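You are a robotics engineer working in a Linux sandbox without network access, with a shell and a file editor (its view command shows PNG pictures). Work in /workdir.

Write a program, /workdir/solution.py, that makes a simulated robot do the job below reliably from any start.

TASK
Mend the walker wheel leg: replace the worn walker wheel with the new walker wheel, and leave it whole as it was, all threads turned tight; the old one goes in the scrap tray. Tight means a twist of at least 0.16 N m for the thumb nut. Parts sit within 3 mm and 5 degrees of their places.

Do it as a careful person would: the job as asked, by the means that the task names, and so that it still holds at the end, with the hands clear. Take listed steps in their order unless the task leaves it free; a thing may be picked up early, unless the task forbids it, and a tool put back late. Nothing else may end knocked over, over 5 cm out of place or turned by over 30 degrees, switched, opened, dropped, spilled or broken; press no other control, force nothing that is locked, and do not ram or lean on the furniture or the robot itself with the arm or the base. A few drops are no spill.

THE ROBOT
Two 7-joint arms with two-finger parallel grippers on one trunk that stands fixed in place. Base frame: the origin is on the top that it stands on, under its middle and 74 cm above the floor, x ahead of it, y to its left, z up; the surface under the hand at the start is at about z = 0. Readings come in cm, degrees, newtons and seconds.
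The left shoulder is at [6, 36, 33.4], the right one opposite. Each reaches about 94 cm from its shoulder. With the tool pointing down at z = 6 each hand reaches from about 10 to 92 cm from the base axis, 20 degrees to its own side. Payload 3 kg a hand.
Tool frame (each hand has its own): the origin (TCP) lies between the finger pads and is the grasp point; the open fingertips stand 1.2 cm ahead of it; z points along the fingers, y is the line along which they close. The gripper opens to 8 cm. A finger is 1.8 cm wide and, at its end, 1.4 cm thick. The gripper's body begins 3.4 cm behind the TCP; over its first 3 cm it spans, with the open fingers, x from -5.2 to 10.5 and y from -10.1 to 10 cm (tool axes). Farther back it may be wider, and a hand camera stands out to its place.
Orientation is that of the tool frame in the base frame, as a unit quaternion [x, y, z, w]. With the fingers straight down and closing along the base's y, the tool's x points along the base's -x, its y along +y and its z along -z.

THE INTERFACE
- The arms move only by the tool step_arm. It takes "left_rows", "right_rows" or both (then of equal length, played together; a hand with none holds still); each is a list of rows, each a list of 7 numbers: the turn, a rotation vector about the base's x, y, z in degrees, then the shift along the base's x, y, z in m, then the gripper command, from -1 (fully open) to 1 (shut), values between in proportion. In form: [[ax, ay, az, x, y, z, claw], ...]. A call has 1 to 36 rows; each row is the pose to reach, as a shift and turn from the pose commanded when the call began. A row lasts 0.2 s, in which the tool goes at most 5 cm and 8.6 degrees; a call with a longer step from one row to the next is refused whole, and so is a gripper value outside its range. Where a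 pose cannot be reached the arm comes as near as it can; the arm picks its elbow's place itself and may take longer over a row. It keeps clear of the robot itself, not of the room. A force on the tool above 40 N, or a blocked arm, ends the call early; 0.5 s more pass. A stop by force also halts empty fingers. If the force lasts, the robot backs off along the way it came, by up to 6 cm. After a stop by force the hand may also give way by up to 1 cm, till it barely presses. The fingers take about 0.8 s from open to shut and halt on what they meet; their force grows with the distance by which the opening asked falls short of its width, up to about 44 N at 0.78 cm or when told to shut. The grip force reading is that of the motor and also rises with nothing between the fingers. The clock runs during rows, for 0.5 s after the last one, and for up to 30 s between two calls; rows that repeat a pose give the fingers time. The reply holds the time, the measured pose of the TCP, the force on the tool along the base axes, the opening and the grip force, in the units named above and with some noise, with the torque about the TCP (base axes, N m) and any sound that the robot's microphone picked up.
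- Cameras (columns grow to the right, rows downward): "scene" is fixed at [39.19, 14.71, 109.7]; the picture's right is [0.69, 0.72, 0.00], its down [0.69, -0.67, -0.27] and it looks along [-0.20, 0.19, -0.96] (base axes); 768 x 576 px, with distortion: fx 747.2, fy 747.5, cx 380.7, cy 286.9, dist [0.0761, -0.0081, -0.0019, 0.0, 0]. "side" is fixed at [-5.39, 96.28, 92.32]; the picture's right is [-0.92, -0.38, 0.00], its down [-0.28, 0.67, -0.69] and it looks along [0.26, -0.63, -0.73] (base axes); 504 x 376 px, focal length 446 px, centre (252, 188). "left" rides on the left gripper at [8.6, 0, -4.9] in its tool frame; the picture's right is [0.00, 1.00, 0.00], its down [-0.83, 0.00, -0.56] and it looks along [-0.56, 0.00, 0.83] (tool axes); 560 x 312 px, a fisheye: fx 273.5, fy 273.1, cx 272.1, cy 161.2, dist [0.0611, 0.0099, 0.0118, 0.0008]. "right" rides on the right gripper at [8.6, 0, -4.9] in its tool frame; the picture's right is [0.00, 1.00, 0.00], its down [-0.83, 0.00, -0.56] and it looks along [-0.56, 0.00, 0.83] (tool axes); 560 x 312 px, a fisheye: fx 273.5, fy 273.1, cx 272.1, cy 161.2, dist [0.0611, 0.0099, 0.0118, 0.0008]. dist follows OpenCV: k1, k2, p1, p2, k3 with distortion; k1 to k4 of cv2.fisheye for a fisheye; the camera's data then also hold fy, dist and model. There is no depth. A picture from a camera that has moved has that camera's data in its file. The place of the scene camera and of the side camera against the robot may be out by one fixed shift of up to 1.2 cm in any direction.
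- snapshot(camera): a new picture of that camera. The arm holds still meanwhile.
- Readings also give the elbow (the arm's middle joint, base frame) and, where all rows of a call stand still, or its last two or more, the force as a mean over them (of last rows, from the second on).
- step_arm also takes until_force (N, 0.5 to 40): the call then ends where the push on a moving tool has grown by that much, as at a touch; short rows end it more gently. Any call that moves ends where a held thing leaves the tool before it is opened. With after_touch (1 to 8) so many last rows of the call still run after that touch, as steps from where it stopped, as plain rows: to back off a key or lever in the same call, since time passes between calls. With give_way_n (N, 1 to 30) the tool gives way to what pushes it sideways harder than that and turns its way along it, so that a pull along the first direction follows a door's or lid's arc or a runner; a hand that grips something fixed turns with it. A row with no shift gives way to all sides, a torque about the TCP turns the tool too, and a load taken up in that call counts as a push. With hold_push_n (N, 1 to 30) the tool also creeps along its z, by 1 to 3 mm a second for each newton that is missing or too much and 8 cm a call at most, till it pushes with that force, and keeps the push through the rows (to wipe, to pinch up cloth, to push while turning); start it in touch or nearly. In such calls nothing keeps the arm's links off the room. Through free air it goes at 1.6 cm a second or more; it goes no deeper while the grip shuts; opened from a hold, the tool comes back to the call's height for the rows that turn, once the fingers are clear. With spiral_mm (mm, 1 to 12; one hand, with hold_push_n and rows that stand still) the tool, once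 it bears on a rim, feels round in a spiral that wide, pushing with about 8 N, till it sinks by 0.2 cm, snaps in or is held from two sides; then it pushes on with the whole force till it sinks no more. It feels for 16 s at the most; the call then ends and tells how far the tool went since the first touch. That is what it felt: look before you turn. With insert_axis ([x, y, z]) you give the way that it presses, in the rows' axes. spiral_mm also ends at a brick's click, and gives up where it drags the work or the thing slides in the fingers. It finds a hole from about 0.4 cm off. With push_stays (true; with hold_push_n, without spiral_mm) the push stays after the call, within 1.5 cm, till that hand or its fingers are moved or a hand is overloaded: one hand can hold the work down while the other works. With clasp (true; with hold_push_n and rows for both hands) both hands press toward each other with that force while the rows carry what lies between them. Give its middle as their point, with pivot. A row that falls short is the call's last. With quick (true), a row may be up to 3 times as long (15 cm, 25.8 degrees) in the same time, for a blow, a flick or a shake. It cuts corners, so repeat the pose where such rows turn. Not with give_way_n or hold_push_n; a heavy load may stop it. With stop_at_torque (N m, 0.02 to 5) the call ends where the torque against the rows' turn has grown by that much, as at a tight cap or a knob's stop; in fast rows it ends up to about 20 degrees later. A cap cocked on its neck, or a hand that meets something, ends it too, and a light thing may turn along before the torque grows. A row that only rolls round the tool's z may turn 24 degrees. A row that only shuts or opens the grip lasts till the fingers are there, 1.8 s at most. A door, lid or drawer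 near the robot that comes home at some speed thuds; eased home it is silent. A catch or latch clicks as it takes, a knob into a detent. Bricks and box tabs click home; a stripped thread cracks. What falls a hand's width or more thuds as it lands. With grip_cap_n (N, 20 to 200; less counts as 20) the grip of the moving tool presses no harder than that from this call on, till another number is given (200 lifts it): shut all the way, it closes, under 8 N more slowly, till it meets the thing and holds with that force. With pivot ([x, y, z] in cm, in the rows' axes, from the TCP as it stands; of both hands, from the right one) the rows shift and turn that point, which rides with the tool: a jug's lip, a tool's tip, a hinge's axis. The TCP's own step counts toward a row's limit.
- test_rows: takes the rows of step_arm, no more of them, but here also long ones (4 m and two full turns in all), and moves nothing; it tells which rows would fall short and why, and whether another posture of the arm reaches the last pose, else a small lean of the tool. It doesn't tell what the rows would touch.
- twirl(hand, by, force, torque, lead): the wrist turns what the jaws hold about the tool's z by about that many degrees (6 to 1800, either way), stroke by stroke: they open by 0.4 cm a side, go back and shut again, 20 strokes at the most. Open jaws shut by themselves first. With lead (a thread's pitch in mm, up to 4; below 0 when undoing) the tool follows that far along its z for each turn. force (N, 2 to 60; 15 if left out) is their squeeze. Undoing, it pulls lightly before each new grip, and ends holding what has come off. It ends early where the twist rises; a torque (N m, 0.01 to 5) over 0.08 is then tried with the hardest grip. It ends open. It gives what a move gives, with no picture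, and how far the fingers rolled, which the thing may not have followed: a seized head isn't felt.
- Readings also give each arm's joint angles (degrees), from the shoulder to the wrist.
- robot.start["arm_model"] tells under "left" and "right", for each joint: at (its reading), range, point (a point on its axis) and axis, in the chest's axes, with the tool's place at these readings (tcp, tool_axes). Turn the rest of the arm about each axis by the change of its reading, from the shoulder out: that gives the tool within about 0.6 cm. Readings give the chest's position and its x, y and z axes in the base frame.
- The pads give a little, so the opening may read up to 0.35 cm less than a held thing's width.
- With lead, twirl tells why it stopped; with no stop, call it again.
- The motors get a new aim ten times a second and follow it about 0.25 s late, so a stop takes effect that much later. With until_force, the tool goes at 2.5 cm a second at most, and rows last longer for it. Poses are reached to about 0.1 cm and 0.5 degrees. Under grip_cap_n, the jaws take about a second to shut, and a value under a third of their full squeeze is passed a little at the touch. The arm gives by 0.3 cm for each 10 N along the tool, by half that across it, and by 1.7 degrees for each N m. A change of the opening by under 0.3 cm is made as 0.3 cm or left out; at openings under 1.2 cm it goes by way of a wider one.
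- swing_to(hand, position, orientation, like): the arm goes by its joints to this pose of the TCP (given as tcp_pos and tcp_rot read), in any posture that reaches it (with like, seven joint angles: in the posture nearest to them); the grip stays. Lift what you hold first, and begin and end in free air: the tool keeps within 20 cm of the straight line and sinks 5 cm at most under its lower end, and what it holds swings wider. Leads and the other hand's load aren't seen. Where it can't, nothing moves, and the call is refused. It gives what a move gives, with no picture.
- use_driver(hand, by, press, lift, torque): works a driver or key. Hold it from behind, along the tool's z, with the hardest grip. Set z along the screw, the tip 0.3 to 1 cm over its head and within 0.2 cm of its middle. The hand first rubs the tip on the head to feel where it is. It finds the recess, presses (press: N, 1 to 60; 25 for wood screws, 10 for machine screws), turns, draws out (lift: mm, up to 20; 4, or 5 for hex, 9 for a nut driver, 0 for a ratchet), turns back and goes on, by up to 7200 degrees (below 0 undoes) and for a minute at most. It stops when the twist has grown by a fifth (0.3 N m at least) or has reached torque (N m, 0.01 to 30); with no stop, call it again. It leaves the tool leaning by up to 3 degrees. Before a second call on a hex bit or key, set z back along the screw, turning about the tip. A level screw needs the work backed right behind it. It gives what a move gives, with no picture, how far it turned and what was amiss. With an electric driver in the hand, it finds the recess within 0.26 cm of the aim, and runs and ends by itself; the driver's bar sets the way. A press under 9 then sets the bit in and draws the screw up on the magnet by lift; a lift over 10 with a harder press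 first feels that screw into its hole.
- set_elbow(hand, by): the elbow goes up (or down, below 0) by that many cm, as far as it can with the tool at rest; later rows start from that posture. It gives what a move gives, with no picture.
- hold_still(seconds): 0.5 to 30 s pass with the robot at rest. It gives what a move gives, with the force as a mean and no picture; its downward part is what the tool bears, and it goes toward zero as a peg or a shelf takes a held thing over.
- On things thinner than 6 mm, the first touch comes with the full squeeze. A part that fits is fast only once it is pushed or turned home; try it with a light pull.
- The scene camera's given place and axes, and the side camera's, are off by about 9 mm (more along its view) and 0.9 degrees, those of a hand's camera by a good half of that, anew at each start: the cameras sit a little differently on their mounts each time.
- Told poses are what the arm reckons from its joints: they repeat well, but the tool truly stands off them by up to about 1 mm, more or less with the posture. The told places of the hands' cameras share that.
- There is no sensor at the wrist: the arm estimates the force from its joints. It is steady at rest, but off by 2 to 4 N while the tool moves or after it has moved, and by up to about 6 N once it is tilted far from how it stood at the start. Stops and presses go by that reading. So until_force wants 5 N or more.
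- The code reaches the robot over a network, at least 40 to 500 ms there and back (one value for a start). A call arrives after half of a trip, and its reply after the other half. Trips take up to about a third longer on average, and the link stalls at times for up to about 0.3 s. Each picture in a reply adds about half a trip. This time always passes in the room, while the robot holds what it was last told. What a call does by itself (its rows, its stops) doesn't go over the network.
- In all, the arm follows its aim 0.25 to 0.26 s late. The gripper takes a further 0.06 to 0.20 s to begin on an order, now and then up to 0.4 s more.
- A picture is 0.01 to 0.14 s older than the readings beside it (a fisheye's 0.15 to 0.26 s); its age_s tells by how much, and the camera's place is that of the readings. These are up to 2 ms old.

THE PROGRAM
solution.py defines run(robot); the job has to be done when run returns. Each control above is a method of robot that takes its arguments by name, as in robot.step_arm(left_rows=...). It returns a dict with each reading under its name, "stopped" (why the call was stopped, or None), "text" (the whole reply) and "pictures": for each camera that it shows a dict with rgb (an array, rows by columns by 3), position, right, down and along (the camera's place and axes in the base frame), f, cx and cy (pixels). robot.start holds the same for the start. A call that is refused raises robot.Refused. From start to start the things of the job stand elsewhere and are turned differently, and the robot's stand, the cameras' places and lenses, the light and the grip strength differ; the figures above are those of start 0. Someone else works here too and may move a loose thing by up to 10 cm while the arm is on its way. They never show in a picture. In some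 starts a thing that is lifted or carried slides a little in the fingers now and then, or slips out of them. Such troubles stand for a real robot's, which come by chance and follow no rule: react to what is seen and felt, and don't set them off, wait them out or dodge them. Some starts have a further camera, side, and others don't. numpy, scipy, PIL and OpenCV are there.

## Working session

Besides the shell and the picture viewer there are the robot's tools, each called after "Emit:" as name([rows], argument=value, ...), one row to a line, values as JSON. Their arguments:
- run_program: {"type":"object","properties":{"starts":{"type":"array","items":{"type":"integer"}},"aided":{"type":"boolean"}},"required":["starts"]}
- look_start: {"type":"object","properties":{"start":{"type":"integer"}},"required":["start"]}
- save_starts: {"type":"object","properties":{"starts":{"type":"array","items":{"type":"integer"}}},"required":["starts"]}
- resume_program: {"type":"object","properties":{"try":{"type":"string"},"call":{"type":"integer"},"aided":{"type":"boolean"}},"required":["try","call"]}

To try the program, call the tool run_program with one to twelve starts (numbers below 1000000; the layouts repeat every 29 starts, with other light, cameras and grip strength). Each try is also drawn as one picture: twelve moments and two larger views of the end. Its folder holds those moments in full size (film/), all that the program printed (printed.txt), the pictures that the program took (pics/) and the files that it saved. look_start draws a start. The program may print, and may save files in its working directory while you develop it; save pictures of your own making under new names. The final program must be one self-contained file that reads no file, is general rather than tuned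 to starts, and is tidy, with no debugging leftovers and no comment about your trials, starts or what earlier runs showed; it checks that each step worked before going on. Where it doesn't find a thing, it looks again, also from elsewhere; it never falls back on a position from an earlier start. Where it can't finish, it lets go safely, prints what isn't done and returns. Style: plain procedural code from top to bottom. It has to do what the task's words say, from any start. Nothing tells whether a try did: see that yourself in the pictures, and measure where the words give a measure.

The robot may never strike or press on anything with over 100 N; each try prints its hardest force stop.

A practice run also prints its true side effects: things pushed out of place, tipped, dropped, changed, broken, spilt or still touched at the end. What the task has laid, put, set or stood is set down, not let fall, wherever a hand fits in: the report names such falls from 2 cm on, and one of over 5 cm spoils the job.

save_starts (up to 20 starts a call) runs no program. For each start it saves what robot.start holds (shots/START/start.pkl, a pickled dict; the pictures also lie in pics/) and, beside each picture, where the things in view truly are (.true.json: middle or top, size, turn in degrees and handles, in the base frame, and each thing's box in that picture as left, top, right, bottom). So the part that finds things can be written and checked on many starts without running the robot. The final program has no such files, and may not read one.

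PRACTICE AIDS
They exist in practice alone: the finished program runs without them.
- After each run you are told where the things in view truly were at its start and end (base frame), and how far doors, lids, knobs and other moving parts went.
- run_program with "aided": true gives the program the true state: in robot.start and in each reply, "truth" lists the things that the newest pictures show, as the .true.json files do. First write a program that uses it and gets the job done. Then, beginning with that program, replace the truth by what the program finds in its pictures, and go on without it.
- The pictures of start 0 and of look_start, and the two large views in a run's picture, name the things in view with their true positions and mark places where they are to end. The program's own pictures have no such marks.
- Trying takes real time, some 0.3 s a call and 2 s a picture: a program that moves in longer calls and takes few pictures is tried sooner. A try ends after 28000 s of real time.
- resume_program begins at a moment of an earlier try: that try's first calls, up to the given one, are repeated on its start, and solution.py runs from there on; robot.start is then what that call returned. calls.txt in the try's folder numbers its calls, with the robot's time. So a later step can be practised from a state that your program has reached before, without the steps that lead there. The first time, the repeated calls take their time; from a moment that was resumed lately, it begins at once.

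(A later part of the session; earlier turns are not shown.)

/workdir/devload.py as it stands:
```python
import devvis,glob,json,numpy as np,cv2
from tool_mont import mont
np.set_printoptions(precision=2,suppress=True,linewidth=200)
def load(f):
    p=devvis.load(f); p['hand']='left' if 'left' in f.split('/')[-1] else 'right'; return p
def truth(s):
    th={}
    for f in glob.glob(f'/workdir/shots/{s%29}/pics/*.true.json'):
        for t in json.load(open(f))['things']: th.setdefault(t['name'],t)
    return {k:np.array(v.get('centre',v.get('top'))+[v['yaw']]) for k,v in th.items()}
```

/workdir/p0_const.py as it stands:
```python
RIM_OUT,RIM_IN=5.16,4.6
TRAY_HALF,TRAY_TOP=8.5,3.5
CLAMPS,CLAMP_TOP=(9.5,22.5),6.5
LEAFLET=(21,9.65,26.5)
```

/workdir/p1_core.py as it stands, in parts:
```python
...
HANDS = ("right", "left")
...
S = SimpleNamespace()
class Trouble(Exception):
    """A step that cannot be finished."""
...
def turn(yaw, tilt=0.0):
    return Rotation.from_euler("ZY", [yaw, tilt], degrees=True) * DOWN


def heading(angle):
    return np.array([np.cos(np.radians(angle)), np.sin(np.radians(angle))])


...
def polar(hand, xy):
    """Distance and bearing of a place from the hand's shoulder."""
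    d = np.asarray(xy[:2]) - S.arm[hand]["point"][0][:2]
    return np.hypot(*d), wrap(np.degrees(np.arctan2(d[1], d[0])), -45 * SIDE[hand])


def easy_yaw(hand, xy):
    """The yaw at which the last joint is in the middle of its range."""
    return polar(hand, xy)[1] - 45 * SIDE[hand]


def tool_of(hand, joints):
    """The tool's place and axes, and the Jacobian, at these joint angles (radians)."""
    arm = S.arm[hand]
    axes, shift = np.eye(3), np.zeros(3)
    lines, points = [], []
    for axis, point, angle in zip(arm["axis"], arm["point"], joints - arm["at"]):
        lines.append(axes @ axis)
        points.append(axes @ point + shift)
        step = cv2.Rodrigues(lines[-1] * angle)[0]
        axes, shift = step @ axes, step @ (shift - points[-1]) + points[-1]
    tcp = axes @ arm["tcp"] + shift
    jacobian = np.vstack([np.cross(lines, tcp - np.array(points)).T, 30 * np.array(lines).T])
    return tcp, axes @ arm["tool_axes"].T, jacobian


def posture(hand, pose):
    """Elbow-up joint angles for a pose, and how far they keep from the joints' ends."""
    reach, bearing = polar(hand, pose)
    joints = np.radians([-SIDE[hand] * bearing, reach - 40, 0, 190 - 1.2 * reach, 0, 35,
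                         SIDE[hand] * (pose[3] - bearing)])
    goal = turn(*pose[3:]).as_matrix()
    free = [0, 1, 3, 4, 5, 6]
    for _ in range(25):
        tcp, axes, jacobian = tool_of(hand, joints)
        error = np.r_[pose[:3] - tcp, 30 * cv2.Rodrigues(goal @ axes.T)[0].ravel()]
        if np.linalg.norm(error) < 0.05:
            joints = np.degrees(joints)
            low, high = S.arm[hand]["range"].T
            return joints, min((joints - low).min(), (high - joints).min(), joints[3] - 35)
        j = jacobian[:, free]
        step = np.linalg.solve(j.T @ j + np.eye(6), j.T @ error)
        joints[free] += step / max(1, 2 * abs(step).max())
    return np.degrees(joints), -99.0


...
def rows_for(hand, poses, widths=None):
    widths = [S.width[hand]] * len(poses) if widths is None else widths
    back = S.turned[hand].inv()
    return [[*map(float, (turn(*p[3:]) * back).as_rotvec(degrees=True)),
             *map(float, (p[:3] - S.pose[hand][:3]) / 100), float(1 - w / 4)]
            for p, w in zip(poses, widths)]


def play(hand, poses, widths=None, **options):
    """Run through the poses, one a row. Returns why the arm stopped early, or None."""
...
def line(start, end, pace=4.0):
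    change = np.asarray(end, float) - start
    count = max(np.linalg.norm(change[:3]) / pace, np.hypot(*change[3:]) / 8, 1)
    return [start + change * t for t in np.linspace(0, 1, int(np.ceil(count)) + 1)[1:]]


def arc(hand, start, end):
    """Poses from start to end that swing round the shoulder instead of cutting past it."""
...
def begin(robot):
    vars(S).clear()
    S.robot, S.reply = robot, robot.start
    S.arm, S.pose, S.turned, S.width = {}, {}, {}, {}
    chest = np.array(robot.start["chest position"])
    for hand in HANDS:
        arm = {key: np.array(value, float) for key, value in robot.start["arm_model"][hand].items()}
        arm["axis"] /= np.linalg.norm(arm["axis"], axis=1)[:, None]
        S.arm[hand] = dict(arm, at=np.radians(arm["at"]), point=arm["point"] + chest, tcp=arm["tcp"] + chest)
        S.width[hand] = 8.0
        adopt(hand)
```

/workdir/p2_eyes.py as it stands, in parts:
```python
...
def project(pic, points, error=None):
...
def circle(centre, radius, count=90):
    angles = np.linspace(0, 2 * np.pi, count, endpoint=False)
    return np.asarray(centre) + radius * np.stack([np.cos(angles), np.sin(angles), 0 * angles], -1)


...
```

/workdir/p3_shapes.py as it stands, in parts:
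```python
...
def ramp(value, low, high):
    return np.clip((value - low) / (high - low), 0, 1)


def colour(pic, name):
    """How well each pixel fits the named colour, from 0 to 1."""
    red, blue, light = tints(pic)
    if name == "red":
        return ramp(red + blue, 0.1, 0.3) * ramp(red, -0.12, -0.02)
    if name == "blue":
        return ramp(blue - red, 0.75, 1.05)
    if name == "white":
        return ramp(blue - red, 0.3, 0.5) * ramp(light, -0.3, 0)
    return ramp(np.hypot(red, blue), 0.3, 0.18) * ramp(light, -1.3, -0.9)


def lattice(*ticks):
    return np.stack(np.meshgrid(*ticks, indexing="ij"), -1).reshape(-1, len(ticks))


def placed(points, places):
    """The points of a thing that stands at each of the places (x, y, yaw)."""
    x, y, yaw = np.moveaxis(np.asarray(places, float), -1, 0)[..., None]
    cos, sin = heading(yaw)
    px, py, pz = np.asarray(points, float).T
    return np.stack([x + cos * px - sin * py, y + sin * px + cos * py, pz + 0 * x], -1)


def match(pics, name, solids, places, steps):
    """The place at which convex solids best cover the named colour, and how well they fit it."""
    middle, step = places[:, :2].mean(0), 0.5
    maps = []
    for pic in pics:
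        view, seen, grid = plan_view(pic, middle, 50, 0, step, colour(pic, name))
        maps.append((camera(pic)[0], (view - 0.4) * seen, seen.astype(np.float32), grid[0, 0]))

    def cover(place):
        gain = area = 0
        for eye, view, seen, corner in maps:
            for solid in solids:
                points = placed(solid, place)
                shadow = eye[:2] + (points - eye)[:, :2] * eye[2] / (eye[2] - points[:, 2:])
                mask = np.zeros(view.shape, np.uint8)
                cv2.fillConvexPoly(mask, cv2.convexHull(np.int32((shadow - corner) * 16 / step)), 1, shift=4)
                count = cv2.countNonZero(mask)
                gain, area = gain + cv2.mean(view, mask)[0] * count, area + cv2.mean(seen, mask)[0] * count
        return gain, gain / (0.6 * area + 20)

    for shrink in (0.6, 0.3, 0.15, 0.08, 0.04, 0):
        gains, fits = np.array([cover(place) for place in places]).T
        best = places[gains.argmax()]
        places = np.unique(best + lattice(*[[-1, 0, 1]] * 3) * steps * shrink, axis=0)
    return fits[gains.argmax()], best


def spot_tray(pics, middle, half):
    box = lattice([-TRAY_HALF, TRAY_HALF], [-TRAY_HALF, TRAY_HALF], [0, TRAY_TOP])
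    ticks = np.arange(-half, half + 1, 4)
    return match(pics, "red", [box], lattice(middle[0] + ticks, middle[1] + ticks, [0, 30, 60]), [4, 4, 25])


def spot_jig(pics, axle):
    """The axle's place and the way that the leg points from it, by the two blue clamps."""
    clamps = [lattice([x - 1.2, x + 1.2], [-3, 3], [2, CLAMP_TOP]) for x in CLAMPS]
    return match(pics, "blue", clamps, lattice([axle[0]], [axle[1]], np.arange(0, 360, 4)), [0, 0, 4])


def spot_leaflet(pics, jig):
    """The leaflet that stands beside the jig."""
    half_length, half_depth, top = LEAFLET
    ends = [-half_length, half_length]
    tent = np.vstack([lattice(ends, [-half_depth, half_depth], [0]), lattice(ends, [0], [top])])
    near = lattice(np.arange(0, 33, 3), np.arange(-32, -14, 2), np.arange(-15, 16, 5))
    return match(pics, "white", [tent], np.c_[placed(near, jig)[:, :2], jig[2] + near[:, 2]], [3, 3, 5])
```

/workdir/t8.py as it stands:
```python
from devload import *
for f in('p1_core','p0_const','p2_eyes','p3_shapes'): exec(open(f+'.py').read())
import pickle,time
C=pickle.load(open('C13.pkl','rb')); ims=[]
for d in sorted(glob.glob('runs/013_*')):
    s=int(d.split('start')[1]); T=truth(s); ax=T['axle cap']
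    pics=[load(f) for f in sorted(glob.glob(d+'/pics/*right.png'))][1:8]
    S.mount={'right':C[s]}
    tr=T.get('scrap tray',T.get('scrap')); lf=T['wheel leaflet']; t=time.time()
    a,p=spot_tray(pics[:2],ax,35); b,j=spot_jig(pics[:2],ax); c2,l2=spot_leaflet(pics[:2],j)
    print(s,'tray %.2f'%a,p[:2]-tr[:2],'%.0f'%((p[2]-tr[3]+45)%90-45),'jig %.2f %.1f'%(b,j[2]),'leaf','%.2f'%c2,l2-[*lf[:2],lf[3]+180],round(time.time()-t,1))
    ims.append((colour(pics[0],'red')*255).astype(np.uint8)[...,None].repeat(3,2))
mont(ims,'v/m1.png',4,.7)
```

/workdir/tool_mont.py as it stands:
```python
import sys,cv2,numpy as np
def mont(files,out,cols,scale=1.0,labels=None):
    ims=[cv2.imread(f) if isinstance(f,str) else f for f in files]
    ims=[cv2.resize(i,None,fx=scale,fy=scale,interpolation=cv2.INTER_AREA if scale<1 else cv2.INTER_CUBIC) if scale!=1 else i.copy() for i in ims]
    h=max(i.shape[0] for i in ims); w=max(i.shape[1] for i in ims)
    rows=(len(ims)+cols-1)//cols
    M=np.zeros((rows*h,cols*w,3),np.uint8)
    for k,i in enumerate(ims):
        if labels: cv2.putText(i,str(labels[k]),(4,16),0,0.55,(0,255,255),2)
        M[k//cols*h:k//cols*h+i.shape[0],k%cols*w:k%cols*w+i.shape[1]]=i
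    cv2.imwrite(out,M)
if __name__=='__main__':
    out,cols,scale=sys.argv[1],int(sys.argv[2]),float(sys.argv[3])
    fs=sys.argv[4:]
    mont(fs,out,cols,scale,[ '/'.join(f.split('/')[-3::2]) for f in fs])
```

View /workdir/v/m1.png

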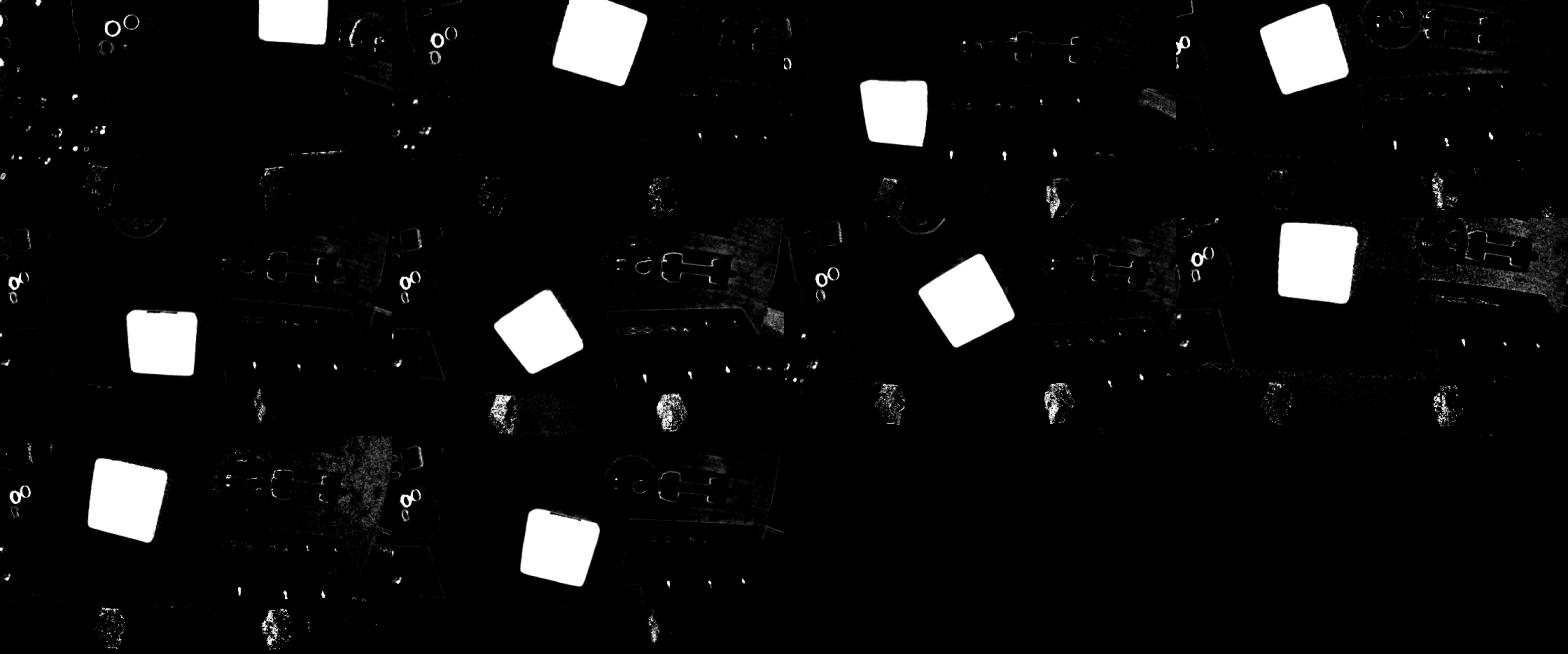

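```bash
cd /workdir; python3 - <<'E'
s=open('p3_shapes.py').read()
i=s.index('def match('); j=s.index('def spot_tray')
s=s[:i]+'''def match(pics, name, solids, places, steps):
    """How well, and at which place, convex solids best cover the named colour."""
    images = [colour(pic, name)[::2, ::2] - 0.4 for pic in pics]
    solids = [np.unique((solid[:, None] + solid).reshape(-1, 3) / 2, axis=0) for solid in solids]

    def cover(place):
        gain = area = 0
        for pic, image in zip(pics, images):
            mask = np.zeros(image.shape, np.uint8)
            for solid in solids:
                outline = cv2.convexHull(np.int32(project(pic, placed(solid, place)) * 8))
                cv2.fillConvexPoly(mask, outline, 1, shift=4)
            count = cv2.countNonZero(mask)
            gain, area = gain + cv2.mean(image, mask)[0] * count, area + count
        return gain, gain / (0.6 * area + 20)

    for shrink in (0.6, 0.6, 0.3, 0.3, 0.15, 0.08, 0.04, 0):
        gains, fits = np.array([cover(place) for place in places]).T
        best = places[gains.argmax()]
        places = np.unique(best + lattice(*[[-1, 0, 1]] * 3) * steps * shrink, axis=0)
    return fits[gains.argmax()], best


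'''+s[j:]
s=s.replace("return ramp(blue - red, 0.75, 1.05)","return ramp(blue - red, 0.7, 0.95)")
open('p3_shapes.py','w').write(s)
E
sed -i 's/(9.5,22.5)/(10.1,24.2)/' p0_const.py; sed -i "s/colour(pics\[0\],'red')/colour(pics[0],'white')/" t8.py; python3 t8.py
```

```text
29 tray 0.95 [0.4  0.12] -1 jig 0.03 31.0 leaf 0.23 [ 11.11  -9.18 -75.39] 0.6
32 tray 0.97 [-0.14 -0.16] 0 jig 0.40 90.2 leaf 0.77 [2.67 0.09 9.85] 0.6
35 tray 0.63 [ 0.16 -0.06] 1 jig 0.41 89.5 leaf 0.74 [ 3.69 -0.94  9.93] 0.6
38 tray 0.83 [-0.32  0.34] 1 jig 0.35 90.4 leaf 0.78 [0.56 0.46 1.51] 0.5
41 tray 0.89 [0.16 0.1 ] -1 jig 0.34 90.6 leaf 0.79 [0.67 0.4  1.29] 0.5
44 tray 0.92 [-0.18 -0.14] 0 jig 0.32 90.2 leaf 0.71 [0.67 0.33 0.  ] 0.5
47 tray 0.96 [-0.06  0.  ] 0 jig 0.38 90.2 leaf 0.59 [ 0.52  0.11 -0.96] 0.5
50 tray 0.89 [-0.24  0.04] 0 jig 0.52 90.8 leaf 0.75 [2.52 1.05 9.35] 0.5
53 tray 0.72 [-0.2  -0.04] 0 jig 0.46 90.8 leaf 0.71 [ 1.19 -0.1  -0.9 ] 0.5
56 tray 0.91 [-0.04  0.06] 0 jig 0.38 90.8 leaf 0.79 [0.19 0.33 0.7 ] 0.5
```

```bash
cd /workdir; cat >> t8.py <<'E'
ims=[]
for s in(32,35,50):
    T=truth(s); ax=T['axle cap']; lf=T['wheel leaflet']; S.mount={'right':C[s]}
    pics=[load(f) for f in sorted(glob.glob(f'runs/013_start{s}/pics/*right.png'))][1:3]
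    b,j=spot_jig(pics,ax); c,l=spot_leaflet(pics,j)
    tent = np.vstack([lattice([-21,21], [-9.65, 9.65], [0]), lattice([-21,21], [0], [26.5])]); tent=np.unique((tent[:,None]+tent).reshape(-1,3)/2,axis=0)
    for p in pics:
        im=(colour(p,'white')*200).astype(np.uint8)[...,None].repeat(3,2)
        for pl,col in((l,(0,0,255)),([*lf[:2],lf[3]],(0,255,0))): cv2.polylines(im,[cv2.convexHull(np.int32(project(p,placed(tent,pl))))],True,col,2)
        ims.append(im)
mont(ims,'v/m1.png',2,.8)
E
python3 t8.py >/dev/null
```

```text
(no output)
```

View /workdir/v/m1.png

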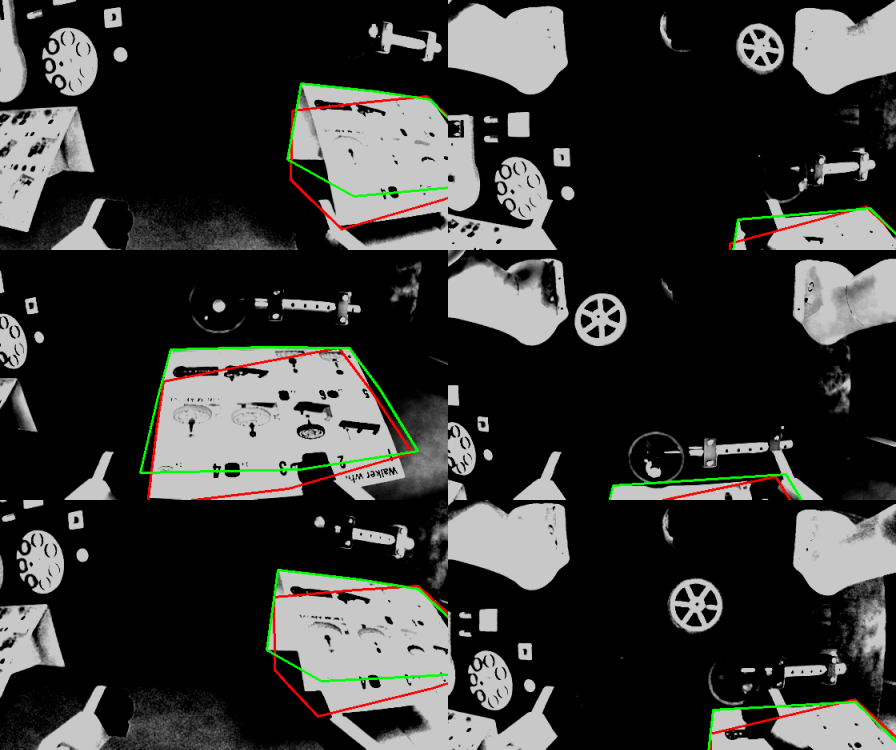

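```bash
cd /workdir; python3 - <<'E'
s=open('p3_shapes.py').read()
s=s.replace("half_length, half_depth, top = LEAFLET","half_length, half_depth, ridge, top = LEAFLET").replace("lattice(ends, [0], [top])","lattice(ends, [ridge], [top])")
open('p3_shapes.py','w').write(s)
s=open('t8.py').read(); open('t8.py','w').write(s[:s.index('ims=[]\nfor s in(32')])
E
for r in -4 -5.5; do sed -i "s/^LEAFLET=.*/LEAFLET=(21,9.65,$r,26.5)/" p0_const.py; python3 t8.py | sed 's/.*leaf//'; done
```

```text
 0.23 [ 10.54  -8.04 -75.39] 0.7
 0.77 [ 0.55 -0.04  2.25] 0.7
 0.75 [ 1.01 -0.12  0.13] 0.7
 0.77 [0.35 0.34 0.46] 0.7
 0.77 [0.43 0.52 1.49] 0.7
 0.71 [ 0.22  0.21 -0.4 ] 0.7
 0.57 [ 0.52  0.44 -0.96] 0.7
 0.77 [0.03 0.36 0.35] 0.5
 0.70 [0.54 0.09 0.05] 0.5
 0.75 [0.07 0.42 0.9 ] 0.5
 0.23 [ 10.54  -8.13 -75.39] 0.5
 0.77 [-0.1  -0.04 -0.2 ] 0.5
 0.73 [ 0.26 -0.15  0.13] 0.5
 0.76 [ 0.11  0.34 -0.04] 0.5
 0.76 [0.1  0.52 0.19] 0.5
 0.70 [0.14 0.44 0.  ] 0.5
 0.56 [ 0.32  0.34 -0.41] 0.5
 0.75 [-0.02  0.42  0.25] 0.5
 0.69 [0.09 0.21 0.25] 0.5
 0.74 [0.07 0.87 0.7 ] 0.5
```

```bash
cd /workdir; cat > p5_plan.py <<'E'

# ---------------------------------------------------------------- keeping clear

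def block(place, x, y, z, radius=0.0):
    """An upright box, widened by radius, that spans x, y and z in the axes of place (x, y, yaw)."""
    yaw = place[2] if len(place) > 2 else 0
    return np.r_[place[:2], heading(yaw), x, y, z, radius]


def post(place, radius, top, bottom=-9):
    return block(place[:2], (0, 0), (0, 0), (bottom, top), radius)


def gaps(balls, skip=()):
    """How far each ball (x, y, z, radius) is from the nearest known thing."""
    things = [b for name, blocks in S.blocks.items() if name not in skip for b in blocks]
    x, y, cos, sin, x0, x1, y0, y1, z0, z1, radius = np.array(things).T
    dx, dy, z = balls[:, :1] - x, balls[:, 1:2] - y, balls[:, 2:3]
    u, v = cos * dx + sin * dy, cos * dy - sin * dx
    flat = np.hypot(u - np.clip(u, x0, x1), v - np.clip(v, y0, y1)) - radius
    up = np.maximum(z - z1, z0 - z)
    return np.where((flat > 0) & (up > 0), np.hypot(flat, up), np.maximum(flat, up)).min(1) - balls[:, 3]


def note_robot():
    S.blocks = {"robot": [block([0, 0], (-12, 2), (0, 0), (-9, 14), 5), post([-6, 0], 3, 200)]}
    for hand in HANDS:
        shoulder = S.arm[hand]["point"][0]
        S.blocks["robot"] += [block(shoulder[:2], (-8, -1), (0, 0), (-9, 8), 9), post(shoulder, 8, 25),
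                              post(shoulder, 13, 48, 24)]


def note_jig(jig):
    S.blocks["jig"] = [block(jig, (-5.5, 28.5), (-4.7, 4.7), (-9, 2)), block(jig, (0, 30), (-1.5, 1.5), (-9, 6.2)),
                       block(jig, (4, 28), (9.3, 15.7), (-9, 2)), block(jig, (6, 26), (11.5, 13.5), (-9, 5)),
                       *[block(jig, (x - 1.5, x + 1.5), (-3.5, 3.5), (-9, CLAMP_TOP + 0.5)) for x in CLAMPS]]
    S.blocks["axle"] = [post(jig, TYRE, WHEEL_SEAT + RIM_TOP + 0.4), post(jig, 1.5, 15)]


def note_leaflet(place):
    """The leaflet, and the space behind it, which no camera has seen."""
    half_length, half_depth, ridge, top = LEAFLET
    ends = (-half_length - 0.5, half_length + 0.5)
    S.blocks["leaflet"] = [block(place, ends, (-half_depth, half_depth + (ridge - half_depth) * part),
                                 (-9, top * (part + 0.1))) for part in np.arange(0, 0.95, 0.1)]
    S.blocks["leaflet"].append(block(place, (-half_length, 80), (-60, -2), (42, 200)))


def hand_balls(pose, width, load=None):
    fingers = [(0, side * (width / 2 + y), z, r) for side in (-1, 1) for y, z, r in ((0.7, 0.3, 0.9), (1.2, -1.8, 1.3))]
    balls = np.array(fingers + HAND_BALLS)
    balls[:, :3] = pose[:3] + turn(*pose[3:]).apply(balls[:, :3])
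    if load == "wheel":
        tyre = circle(pose[:3] - [0, 0, HUB_GRIP - 1.5], TYRE - 1.5, 12)
        balls = np.vstack([balls, np.c_[tyre, np.full(12, 1.5)]])
    return balls


def room(hand, poses, skip=(), width=None, load=None):
    """The least gap between the arm and the things, and the least margin of its joints, over the poses."""
    gap = margin = np.inf
    for pose in poses:
        pose = np.asarray(pose, float)
        points, spare = posture(hand, pose)
        forearm = np.c_[points[4] + np.outer([0, 0.3, 0.6], points[3] - points[4]), [7.5, 8, 7]]
        balls = hand_balls(pose, S.width[hand] if width is None else width, load)
        gap = min(gap, gaps(balls, skip).min(), gaps(forearm, [*skip, "robot"]).min())
        margin = min(margin, spare)
        if margin < 0:
            break
    return gap, margin


def yaws(hand, xy, step=15):
    return easy_yaw(hand, xy) + np.arange(-150, 151, step)


def ranked(hand, options, least=0.7, **how):
    """Those options (lists of poses) that the arm can take, the roomiest first."""
    scored = []
    for poses in options:
        gap, margin = room(hand, poses, **how)
        if gap > least and margin > 4:
            swing = abs(poses[0][3] - S.pose[hand][3])
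            scored.append((min(gap, 4) + min(margin, 25) / 10 - swing / 200, np.array(poses, float)))
    return [poses for _, poses in sorted(scored, key=lambda pair: -pair[0])]


def routes(hand, goal, skip):
    """Clear ways to a pose: up, round the shoulder and down, the lowest first."""
    start = S.pose[hand]
    load = "wheel" if S.held == "wheel" else None
    need = min(2.5, room(hand, [start, goal], skip, load=load)[0] - 0.4)
    lowest = max(start[2], goal[2])
    bearing = (polar(hand, start)[1] + polar(hand, goal)[1]) / 2
    for z in lowest + np.arange(0, max(42 - lowest, 1), 3):
        first, last = np.r_[start[:2], z, start[3:]], np.r_[goal[:2], z, goal[3:]]
        ways = [[first, last]]
        for reach in (48, 38, 58):
            xy = S.arm[hand]["point"][0][:2] + reach * heading(bearing)
            ways.append([first, np.r_[xy, (first + last)[2:] / 2], last])
            ways.append([first, np.r_[xy, first[2:]], np.r_[xy, last[2:]], last])
        for way in ways:
            path = line(start, first) if z > start[2] + 0.05 else []
            path += [pose for a, b in zip(way, way[1:]) for pose in arc(hand, a, b)]
            path += line(last, goal) if z > goal[2] + 0.05 else []
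            gap, margin = room(hand, path, skip, load=load)
            if gap > need and margin > 2:
                yield path
                break


def reachable(hand, path):
    picks = np.unique(np.linspace(0, len(path) - 1, 36).round().astype(int))
    reply = S.robot.test_rows(**{f"{hand}_rows": rows_for(hand, [path[i] for i in picks])})
    print("TEST", reply["text"][:300])
    return "fall short" not in reply["text"] or True


def travel(hand, options, skip=(), width=None):
    """Go to the first pose of the first option that can be reached, and return that option."""
    for poses in options[:8]:
        path = next(routes(hand, poses[0], skip), None)
        if path is not None and reachable(hand, path + list(poses[1:])):
            stopped = play(hand, path + path[-1:], None if width is None else [width] * (len(path) + 1))
            if stopped:
                raise Trouble(f"the {hand} arm was stopped on its way: {stopped}")
            return poses
    raise Trouble(f"the {hand} arm finds no clear way")


def rest(hand):
    """Draw the hand in, high above the table, and swing it out of the other's way."""
    if hand in S.resting:
        return
    reach, bearing = polar(hand, S.pose[hand])
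    shoulder = S.arm[hand]["point"][0][:2]
    away = 65 if hand == "left" else -50
    near = np.r_[shoulder + 38 * heading(bearing), max(S.pose[hand][2], 38), bearing, 0]
    if S.pose[hand][2] < 30:
        travel(hand, [[near]])
    play(hand, arc(hand, S.pose[hand], near) + arc(hand, near, np.r_[shoulder + 38 * heading(away), 42, away, 0]))
    S.resting[hand] = near


def use(hand):
    """Make room for this hand and bring it out."""
    rest(HANDS[hand == "right"])
    if hand in S.resting:
        play(hand, arc(hand, S.pose[hand], S.resting.pop(hand)))
E
python3 - <<'E'
s=open('/workdir/p1_core.py').read()
s=s.replace('''    """The tool's place and axes, and the Jacobian, at these joint angles (radians)."""''','''    """The tool's place and axes, the Jacobian and the joints' places at these angles (radians)."""''')
s=s.replace("return tcp, axes @ arm[\"tool_axes\"].T, jacobian","return tcp, axes @ arm[\"tool_axes\"].T, jacobian, points")
s=s.replace('''"""Elbow-up joint angles for a pose, and how far they keep from the joints' ends."""''','''"""The joints' places for a pose with the elbow up, and how far they keep from their ends."""''')
s=s.replace("tcp, axes, jacobian = tool_of","tcp, axes, jacobian, points = tool_of")
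s=s.replace("return joints, min((joints","return points, min((joints").replace("return np.degrees(joints), -99.0","return points, -99.0")
s=s.replace("    S.arm, S.pose, S.turned, S.width = {}, {}, {}, {}\n","    S.arm, S.pose, S.turned, S.width, S.resting = {}, {}, {}, {}, {}\n    S.mount = {hand: np.zeros(6) for hand in HANDS}\n    S.held = None\n")
open('/workdir/p1_core.py','w').write(s)
E
cat > p0_const.py <<'E'

# The wheel: radii, and heights over its underside.
TYRE, RIM_OUT, RIM_IN, RIM_TOP, HUB_TOP = 6.25, 5.16, 4.6, 2.25, 3.4
HUB_GRIP, WHEEL_TILT = 3.75, 34      # the hand leans so that the axle passes its palm
# The jig: heights over the table, and the clamps' distances from the axle.
WHEEL_SEAT, AXLE_TOP, CLAMP_TOP, CLAMPS = 6.4, 14.2, 6.5, (10.1, 24.2)
TRAY_HALF, TRAY_TOP, TRAY_FLOOR = 8.5, 3.5, 0.4
LEAFLET = (21, 9.65, -5.5, 26.5)     # half length, half depth, its ridge's offset and height
# The small parts from the top of the axle down. seat is the height of the underside on the
# axle, and tips that of the fingertips over the underside when they take the part off.
PARTS = {
    "axle cap": SimpleNamespace(radius=0.9, height=1.8, seat=13.2, tips=0.2),
    "thumb nut": SimpleNamespace(radius=1.5, height=1.4, seat=11.45, tips=0.15),
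    "washer": SimpleNamespace(radius=1.4, height=0.25, seat=11.2, tips=-0.2),
    "spacer": SimpleNamespace(radius=1.0, height=1.4, seat=9.8, tips=0.3),
}
PITCH = 0.125
# The hand as balls (x, y, z, radius) in the tool's axes: body, camera and wrist.
HAND_BALLS = ([(x, y, z, r) for y in (-7.6, -4, 0, 4, 7.6) for x, z, r in ((0, -5.9, 2.5), (0, -9, 2.8))]
              + [(-3, 0, -5.8, 2.2), (8.3, -1, -5.6, 2.2), (8.3, 1, -5.6, 2.2), (5, 0, -9, 2.5)]
              + [(0, 0, -15, 5.5), (0, 0, -21, 6), (0, 0, -26, 5.5)])
E
cat > t9.py <<'E'
from devload import *
for f in('p1_core','p0_const','p2_eyes','p3_shapes','p5_plan'): exec(open(f+'.py').read())
import pickle,time
for s in range(29):
    st=pickle.load(open(f'shots/{s}/start.pkl','rb')); begin(SimpleNamespace(start=st))
    T=truth(s); ax=T['worn walker wheel']; nw=T['new walker wheel']; lf=T['wheel leaflet']; tr=T.get('scrap tray',T.get('scrap'))
    note_robot(); note_jig([*ax[:2],90]); note_leaflet([*lf[:2],lf[3]+180])
    if tr is not None: S.blocks['tray']=[block([*tr[:2],tr[3]],(-8.5,8.5),(-8.5,8.5),(-9,3.5))]
    o=[]; t=time.time()
    def opts(h,xy,z0,z1,skip,**k):
        r=ranked(h,[[[*xy[:2],z1,y,34],[*xy[:2],z0,y,34]] for y in yaws(h,xy)],skip=skip,width=5,**k)
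        return '%2d(%4.1f,%3.0f)'%(len(r),*room(h,r[0],skip,5,**k)) if r else '  -         '
    for h in HANDS:
        o+=[h[0],'ax',opts(h,ax,10.15,19,['axle']),'new',opts(h,nw,3.75,12,[],load='wheel') , opts(h,nw,3.75,12,[])]
    if tr is not None: o+=['tray',opts('right',tr,4.2,12,['tray'],load='wheel')]
    o+=['nut %4.1f %3.0f'%room('right',[[*ax[:2],12.8,y,0] for y in easy_yaw('right',ax)+np.arange(-135,136,15)],['axle'],4)]
    print('%2d'%s,*o)
print(time.time()-t)
E
python3 t9.py
```

```text
 0 r ax  2( 2.8, 26) new  1( 1.5, 43)  1( 1.5, 43) l ax 11( 2.8, 14) new   -            -          tray 14( 4.0, 59) nut  2.3  17
 1 r ax 20( 2.8, 53) new  5( 2.7,  7)  5( 2.7,  7) l ax 18( 2.8, 45) new 11( 3.8, 44) 11( 3.8, 44) tray 11( 2.2, 26) nut  5.4  29
 2 r ax 20( 3.1, 51) new  6( 0.8, 44)  6( 3.0, 30) l ax 18( 3.1, 32) new  9( 0.8, 27)  9( 3.0, 24) tray 18( 8.6, 40) nut  5.4  29
 3 r ax 16( 2.8, 60) new  3( 0.8, 45)  3( 0.8, 45) l ax 13( 2.8, 23) new   -            -          tray 18( 5.9, 47) nut  5.4  29
 4 r ax 20( 2.8, 63) new  7( 4.1, 26)  7( 4.5, 26) l ax 18( 2.8, 35) new  8( 4.1, 34)  8( 4.2, 34) tray 13( 4.5, 40) nut  5.4  29
 5 r ax 20( 2.8, 53) new  5( 3.2,  8)  5( 3.2,  8) l ax 18( 2.8, 45) new 11( 4.4, 56) 11( 4.4, 56) tray 18( 6.5, 49) nut  5.4  29
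 6 r ax 18( 3.1, 45) new   -            -          l ax 20( 3.2, 65) new  3( 1.7, 46)  3( 1.7, 46) tray  6( 4.0, 47) nut  5.4  22
 7 r ax 20( 2.8, 53) new  7( 4.3, 16)  7( 4.3, 16) l ax 18( 2.8, 45) new  8( 6.2, 43)  8( 6.6, 43) tray 18( 8.1, 38) nut  5.4  29
 8 r ax 20( 3.1, 63) new  4( 5.0,  4)  4( 5.0,  4) l ax 18( 3.2, 38) new  5( 5.1, 43)  5( 5.1, 43) tray 18( 4.7, 35) nut  5.4  29
 9 r ax 18( 2.8, 39) new   -            -          l ax 18( 2.8, 42) new  3( 2.3, 45)  3( 2.3, 45) tray 18( 6.0, 30) nut  5.4  23
10 r ax 20( 2.8, 53) new 15( 4.4, 24) 15( 4.4, 24) l ax 18( 2.8, 45) new 12( 4.3, 40) 12( 4.3, 40) tray 15( 5.6, 40) nut  5.4  29
11 r ax 20( 2.8, 53) new 13( 6.2, 19) 13( 6.2, 19) l ax 18( 2.8, 45) new 13( 4.6, 58) 13( 4.6, 58) tray 14( 4.8, 55) nut  5.4  29
12 r ax 19( 3.1, 64) new 11( 6.6, 14) 11( 6.6, 14) l ax 17( 3.1, 48) new 12( 7.0, 61) 12( 7.0, 61) tray 13( 4.5, 58) nut  5.4  29
13 r ax 20( 2.8, 53) new 10( 1.9, 27) 10( 1.9, 27) l ax 18( 2.8, 45) new 14( 3.3, 52) 14( 4.3, 52) tray 18( 8.8, 60) nut  5.4  29
14 r ax 20( 2.8, 62) new  2( 1.8,  5)  2( 1.8,  5) l ax 18( 2.8, 38) new  6( 3.2, 43)  6( 3.2, 43) tray 18( 5.9, 37) nut  5.4  29
15 r ax 20( 2.8, 53) new   -            -          l ax 18( 2.8, 45) new  5( 1.8, 53)  5( 1.8, 53) tray 16( 6.4, 60) nut  5.4  29
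16 r ax 18( 2.8, 49) new  7( 4.1, 10)  7( 4.1, 10) l ax 18( 2.8, 53) new  9( 5.1, 58)  9( 5.1, 58) tray 18(11.1, 33) nut  5.4  29
17 r ax 18( 3.1, 45) new  5( 3.8,  8)  5( 3.8,  8) l ax 20( 3.2, 65) new  5( 4.2, 47)  5( 4.2, 47) tray  9( 3.4, 20) nut  5.4  22
18 r ax 20( 2.8, 63) new  9( 5.8, 13)  9( 5.8, 13) l ax 18( 2.8, 35) new 13( 6.4, 61) 13( 6.4, 61) tray 18( 7.7, 58) nut  5.4  29
19 r ax 18( 3.1, 45) new   -            -          l ax 20( 3.2, 65) new  8( 1.8, 42)  8( 1.8, 42) tray 14( 4.6, 47) nut  5.4  22
20 r ax 20( 2.8, 53) new  9( 6.2, 13)  9( 6.2, 13) l ax 18( 2.8, 45) new 11( 7.3, 52) 11( 7.3, 52) tray 17( 5.2, 59) nut  5.4  29
21 r ax 20( 3.2, 67) new  1( 0.9, 40)  1( 0.9, 40) l ax 18( 3.1, 34) new  1( 0.9, 21)  1( 0.9, 21) tray 18(12.0, 31) nut  5.4  29
22 r ax 19( 3.2, 58) new  2( 1.3, 50)  2( 1.3, 50) l ax 15( 2.8, 27) new  1( 1.3, 13)  1( 1.3, 13) tray 18( 7.8, 45) nut  5.4  29
23 r ax 18( 3.2, 53) new   -            -          l ax 18( 3.1, 56) new   -            -          tray  9( 3.6, 17) nut  5.4  29
24 r ax 20( 3.1, 64) new   -            -          l ax 18( 3.1, 48) new  2( 0.9, 47)  2( 0.9, 47) tray 18(10.0, 36) nut  5.4  29
25 r ax 20( 2.8, 63) new  6( 4.5, 18)  6( 5.6, 18) l ax 18( 2.8, 35) new  7( 4.5, 38)  7( 4.8, 38) tray 18( 7.7, 42) nut  5.4  29
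26 r ax 20( 2.8, 53) new  9( 4.3, 12)  9( 4.3, 12) l ax 18( 2.8, 45) new 11( 4.0, 53) 11( 4.0, 53) tray 18( 5.4, 36) nut  5.4  29
27 r ax 20( 3.1, 64) new  6( 5.0, 16)  6( 5.7, 16) l ax 18( 3.1, 48) new  7( 5.0, 40)  7( 5.3, 40) tray 15( 7.0, 60) nut  5.4  29
28 r ax 18( 3.1, 64) new  9( 4.0, 26)  9( 4.0, 26) l ax 16( 3.1, 48) new 10( 4.7, 35) 10( 4.7, 35) tray 18( 4.0, 39) nut  5.3  29
0.6503045558929443
```

```bash
cd /workdir; python3 - <<'E'
s=open('/workdir/p5_plan.py').read()
s=s.replace('''[block(shoulder[:2], (-8, -1), (0, 0), (-9, 8), 9), post(shoulder, 8, 25),
                              post(shoulder, 13, 48, 24)]''','''[block(shoulder[:2], (-8, 0), (0, 0), (-9, 14), 7.3), post(shoulder, 7, 21),
                              post(shoulder, 10, 27, 21), post(shoulder, 13, 48, 27)]''')
s=s.replace("def yaws(hand, xy, step=15):","def yaws(hand, xy, step=10):")
open('/workdir/p5_plan.py','w').write(s)
s=open('t9.py').read()
s=s.replace("o+=[h[0],'ax',opts(h,ax,10.15,19,['axle']),'new',opts(h,nw,3.75,12,[],load='wheel') , opts(h,nw,3.75,12,[])]","o+=[h[0],opts(h,nw,3.75,12,[])]").replace("for s in range(29)","for s in(0,2,3,6,9,14,15,19,21,22,23,24)")
s=s.replace("'%2d(%4.1f,%3.0f)'%(len(r),*room(h,r[0],skip,5,**k))","'%2d(%4.1f,%3.0f,%4.0f)'%(len(r),*room(h,r[0],skip,5,**k),r[0][0][3])")
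open('t9.py','w').write(s)
E
python3 t9.py
```

```text
 0 r  2( 1.5, 43, -13) l   -          tray 20( 4.0, 59,  -5) nut  4.1  17
 2 r  9( 2.9, 32, 183) l 13( 3.3, 22,-112) tray 27( 8.6, 39,   1) nut  5.4  29
 3 r  2( 1.5, 48, 188) l   -          tray 27( 5.9, 47,   5) nut  5.4  29
 6 r   -          l  4( 2.7, 46,  17) tray  9( 4.0, 49, -44) nut  5.4  22
 9 r   -          l  4( 3.2, 45,  17) tray 27( 6.2, 31,   1) nut  5.4  23
14 r  4( 1.7,  5,  75) l  6( 3.9, 43,  19) tray 27( 6.3, 36,   1) nut  5.4  29
15 r   -          l  7( 3.4, 51,  12) tray 24( 7.3, 61,  -4) nut  5.4  29
19 r   -          l 10( 3.1, 47, -21) tray 21( 4.1, 48, -16) nut  5.4  22
21 r  2( 0.8, 32,   9) l  2( 1.2, 34, -77) tray 27(12.6, 31,  -4) nut  5.4  29
22 r  5( 1.0, 38,   1) l  2( 1.0, 24, -74) tray 27( 7.8, 45,  -2) nut  5.4  29
23 r   -          l  2( 1.0, 56,  10) tray 14( 3.6, 17, -39) nut  5.4  29
24 r   -          l  3( 1.9, 44,-205) tray 27(10.2, 35,  -3) nut  5.4  29
0.3514730930328369
```

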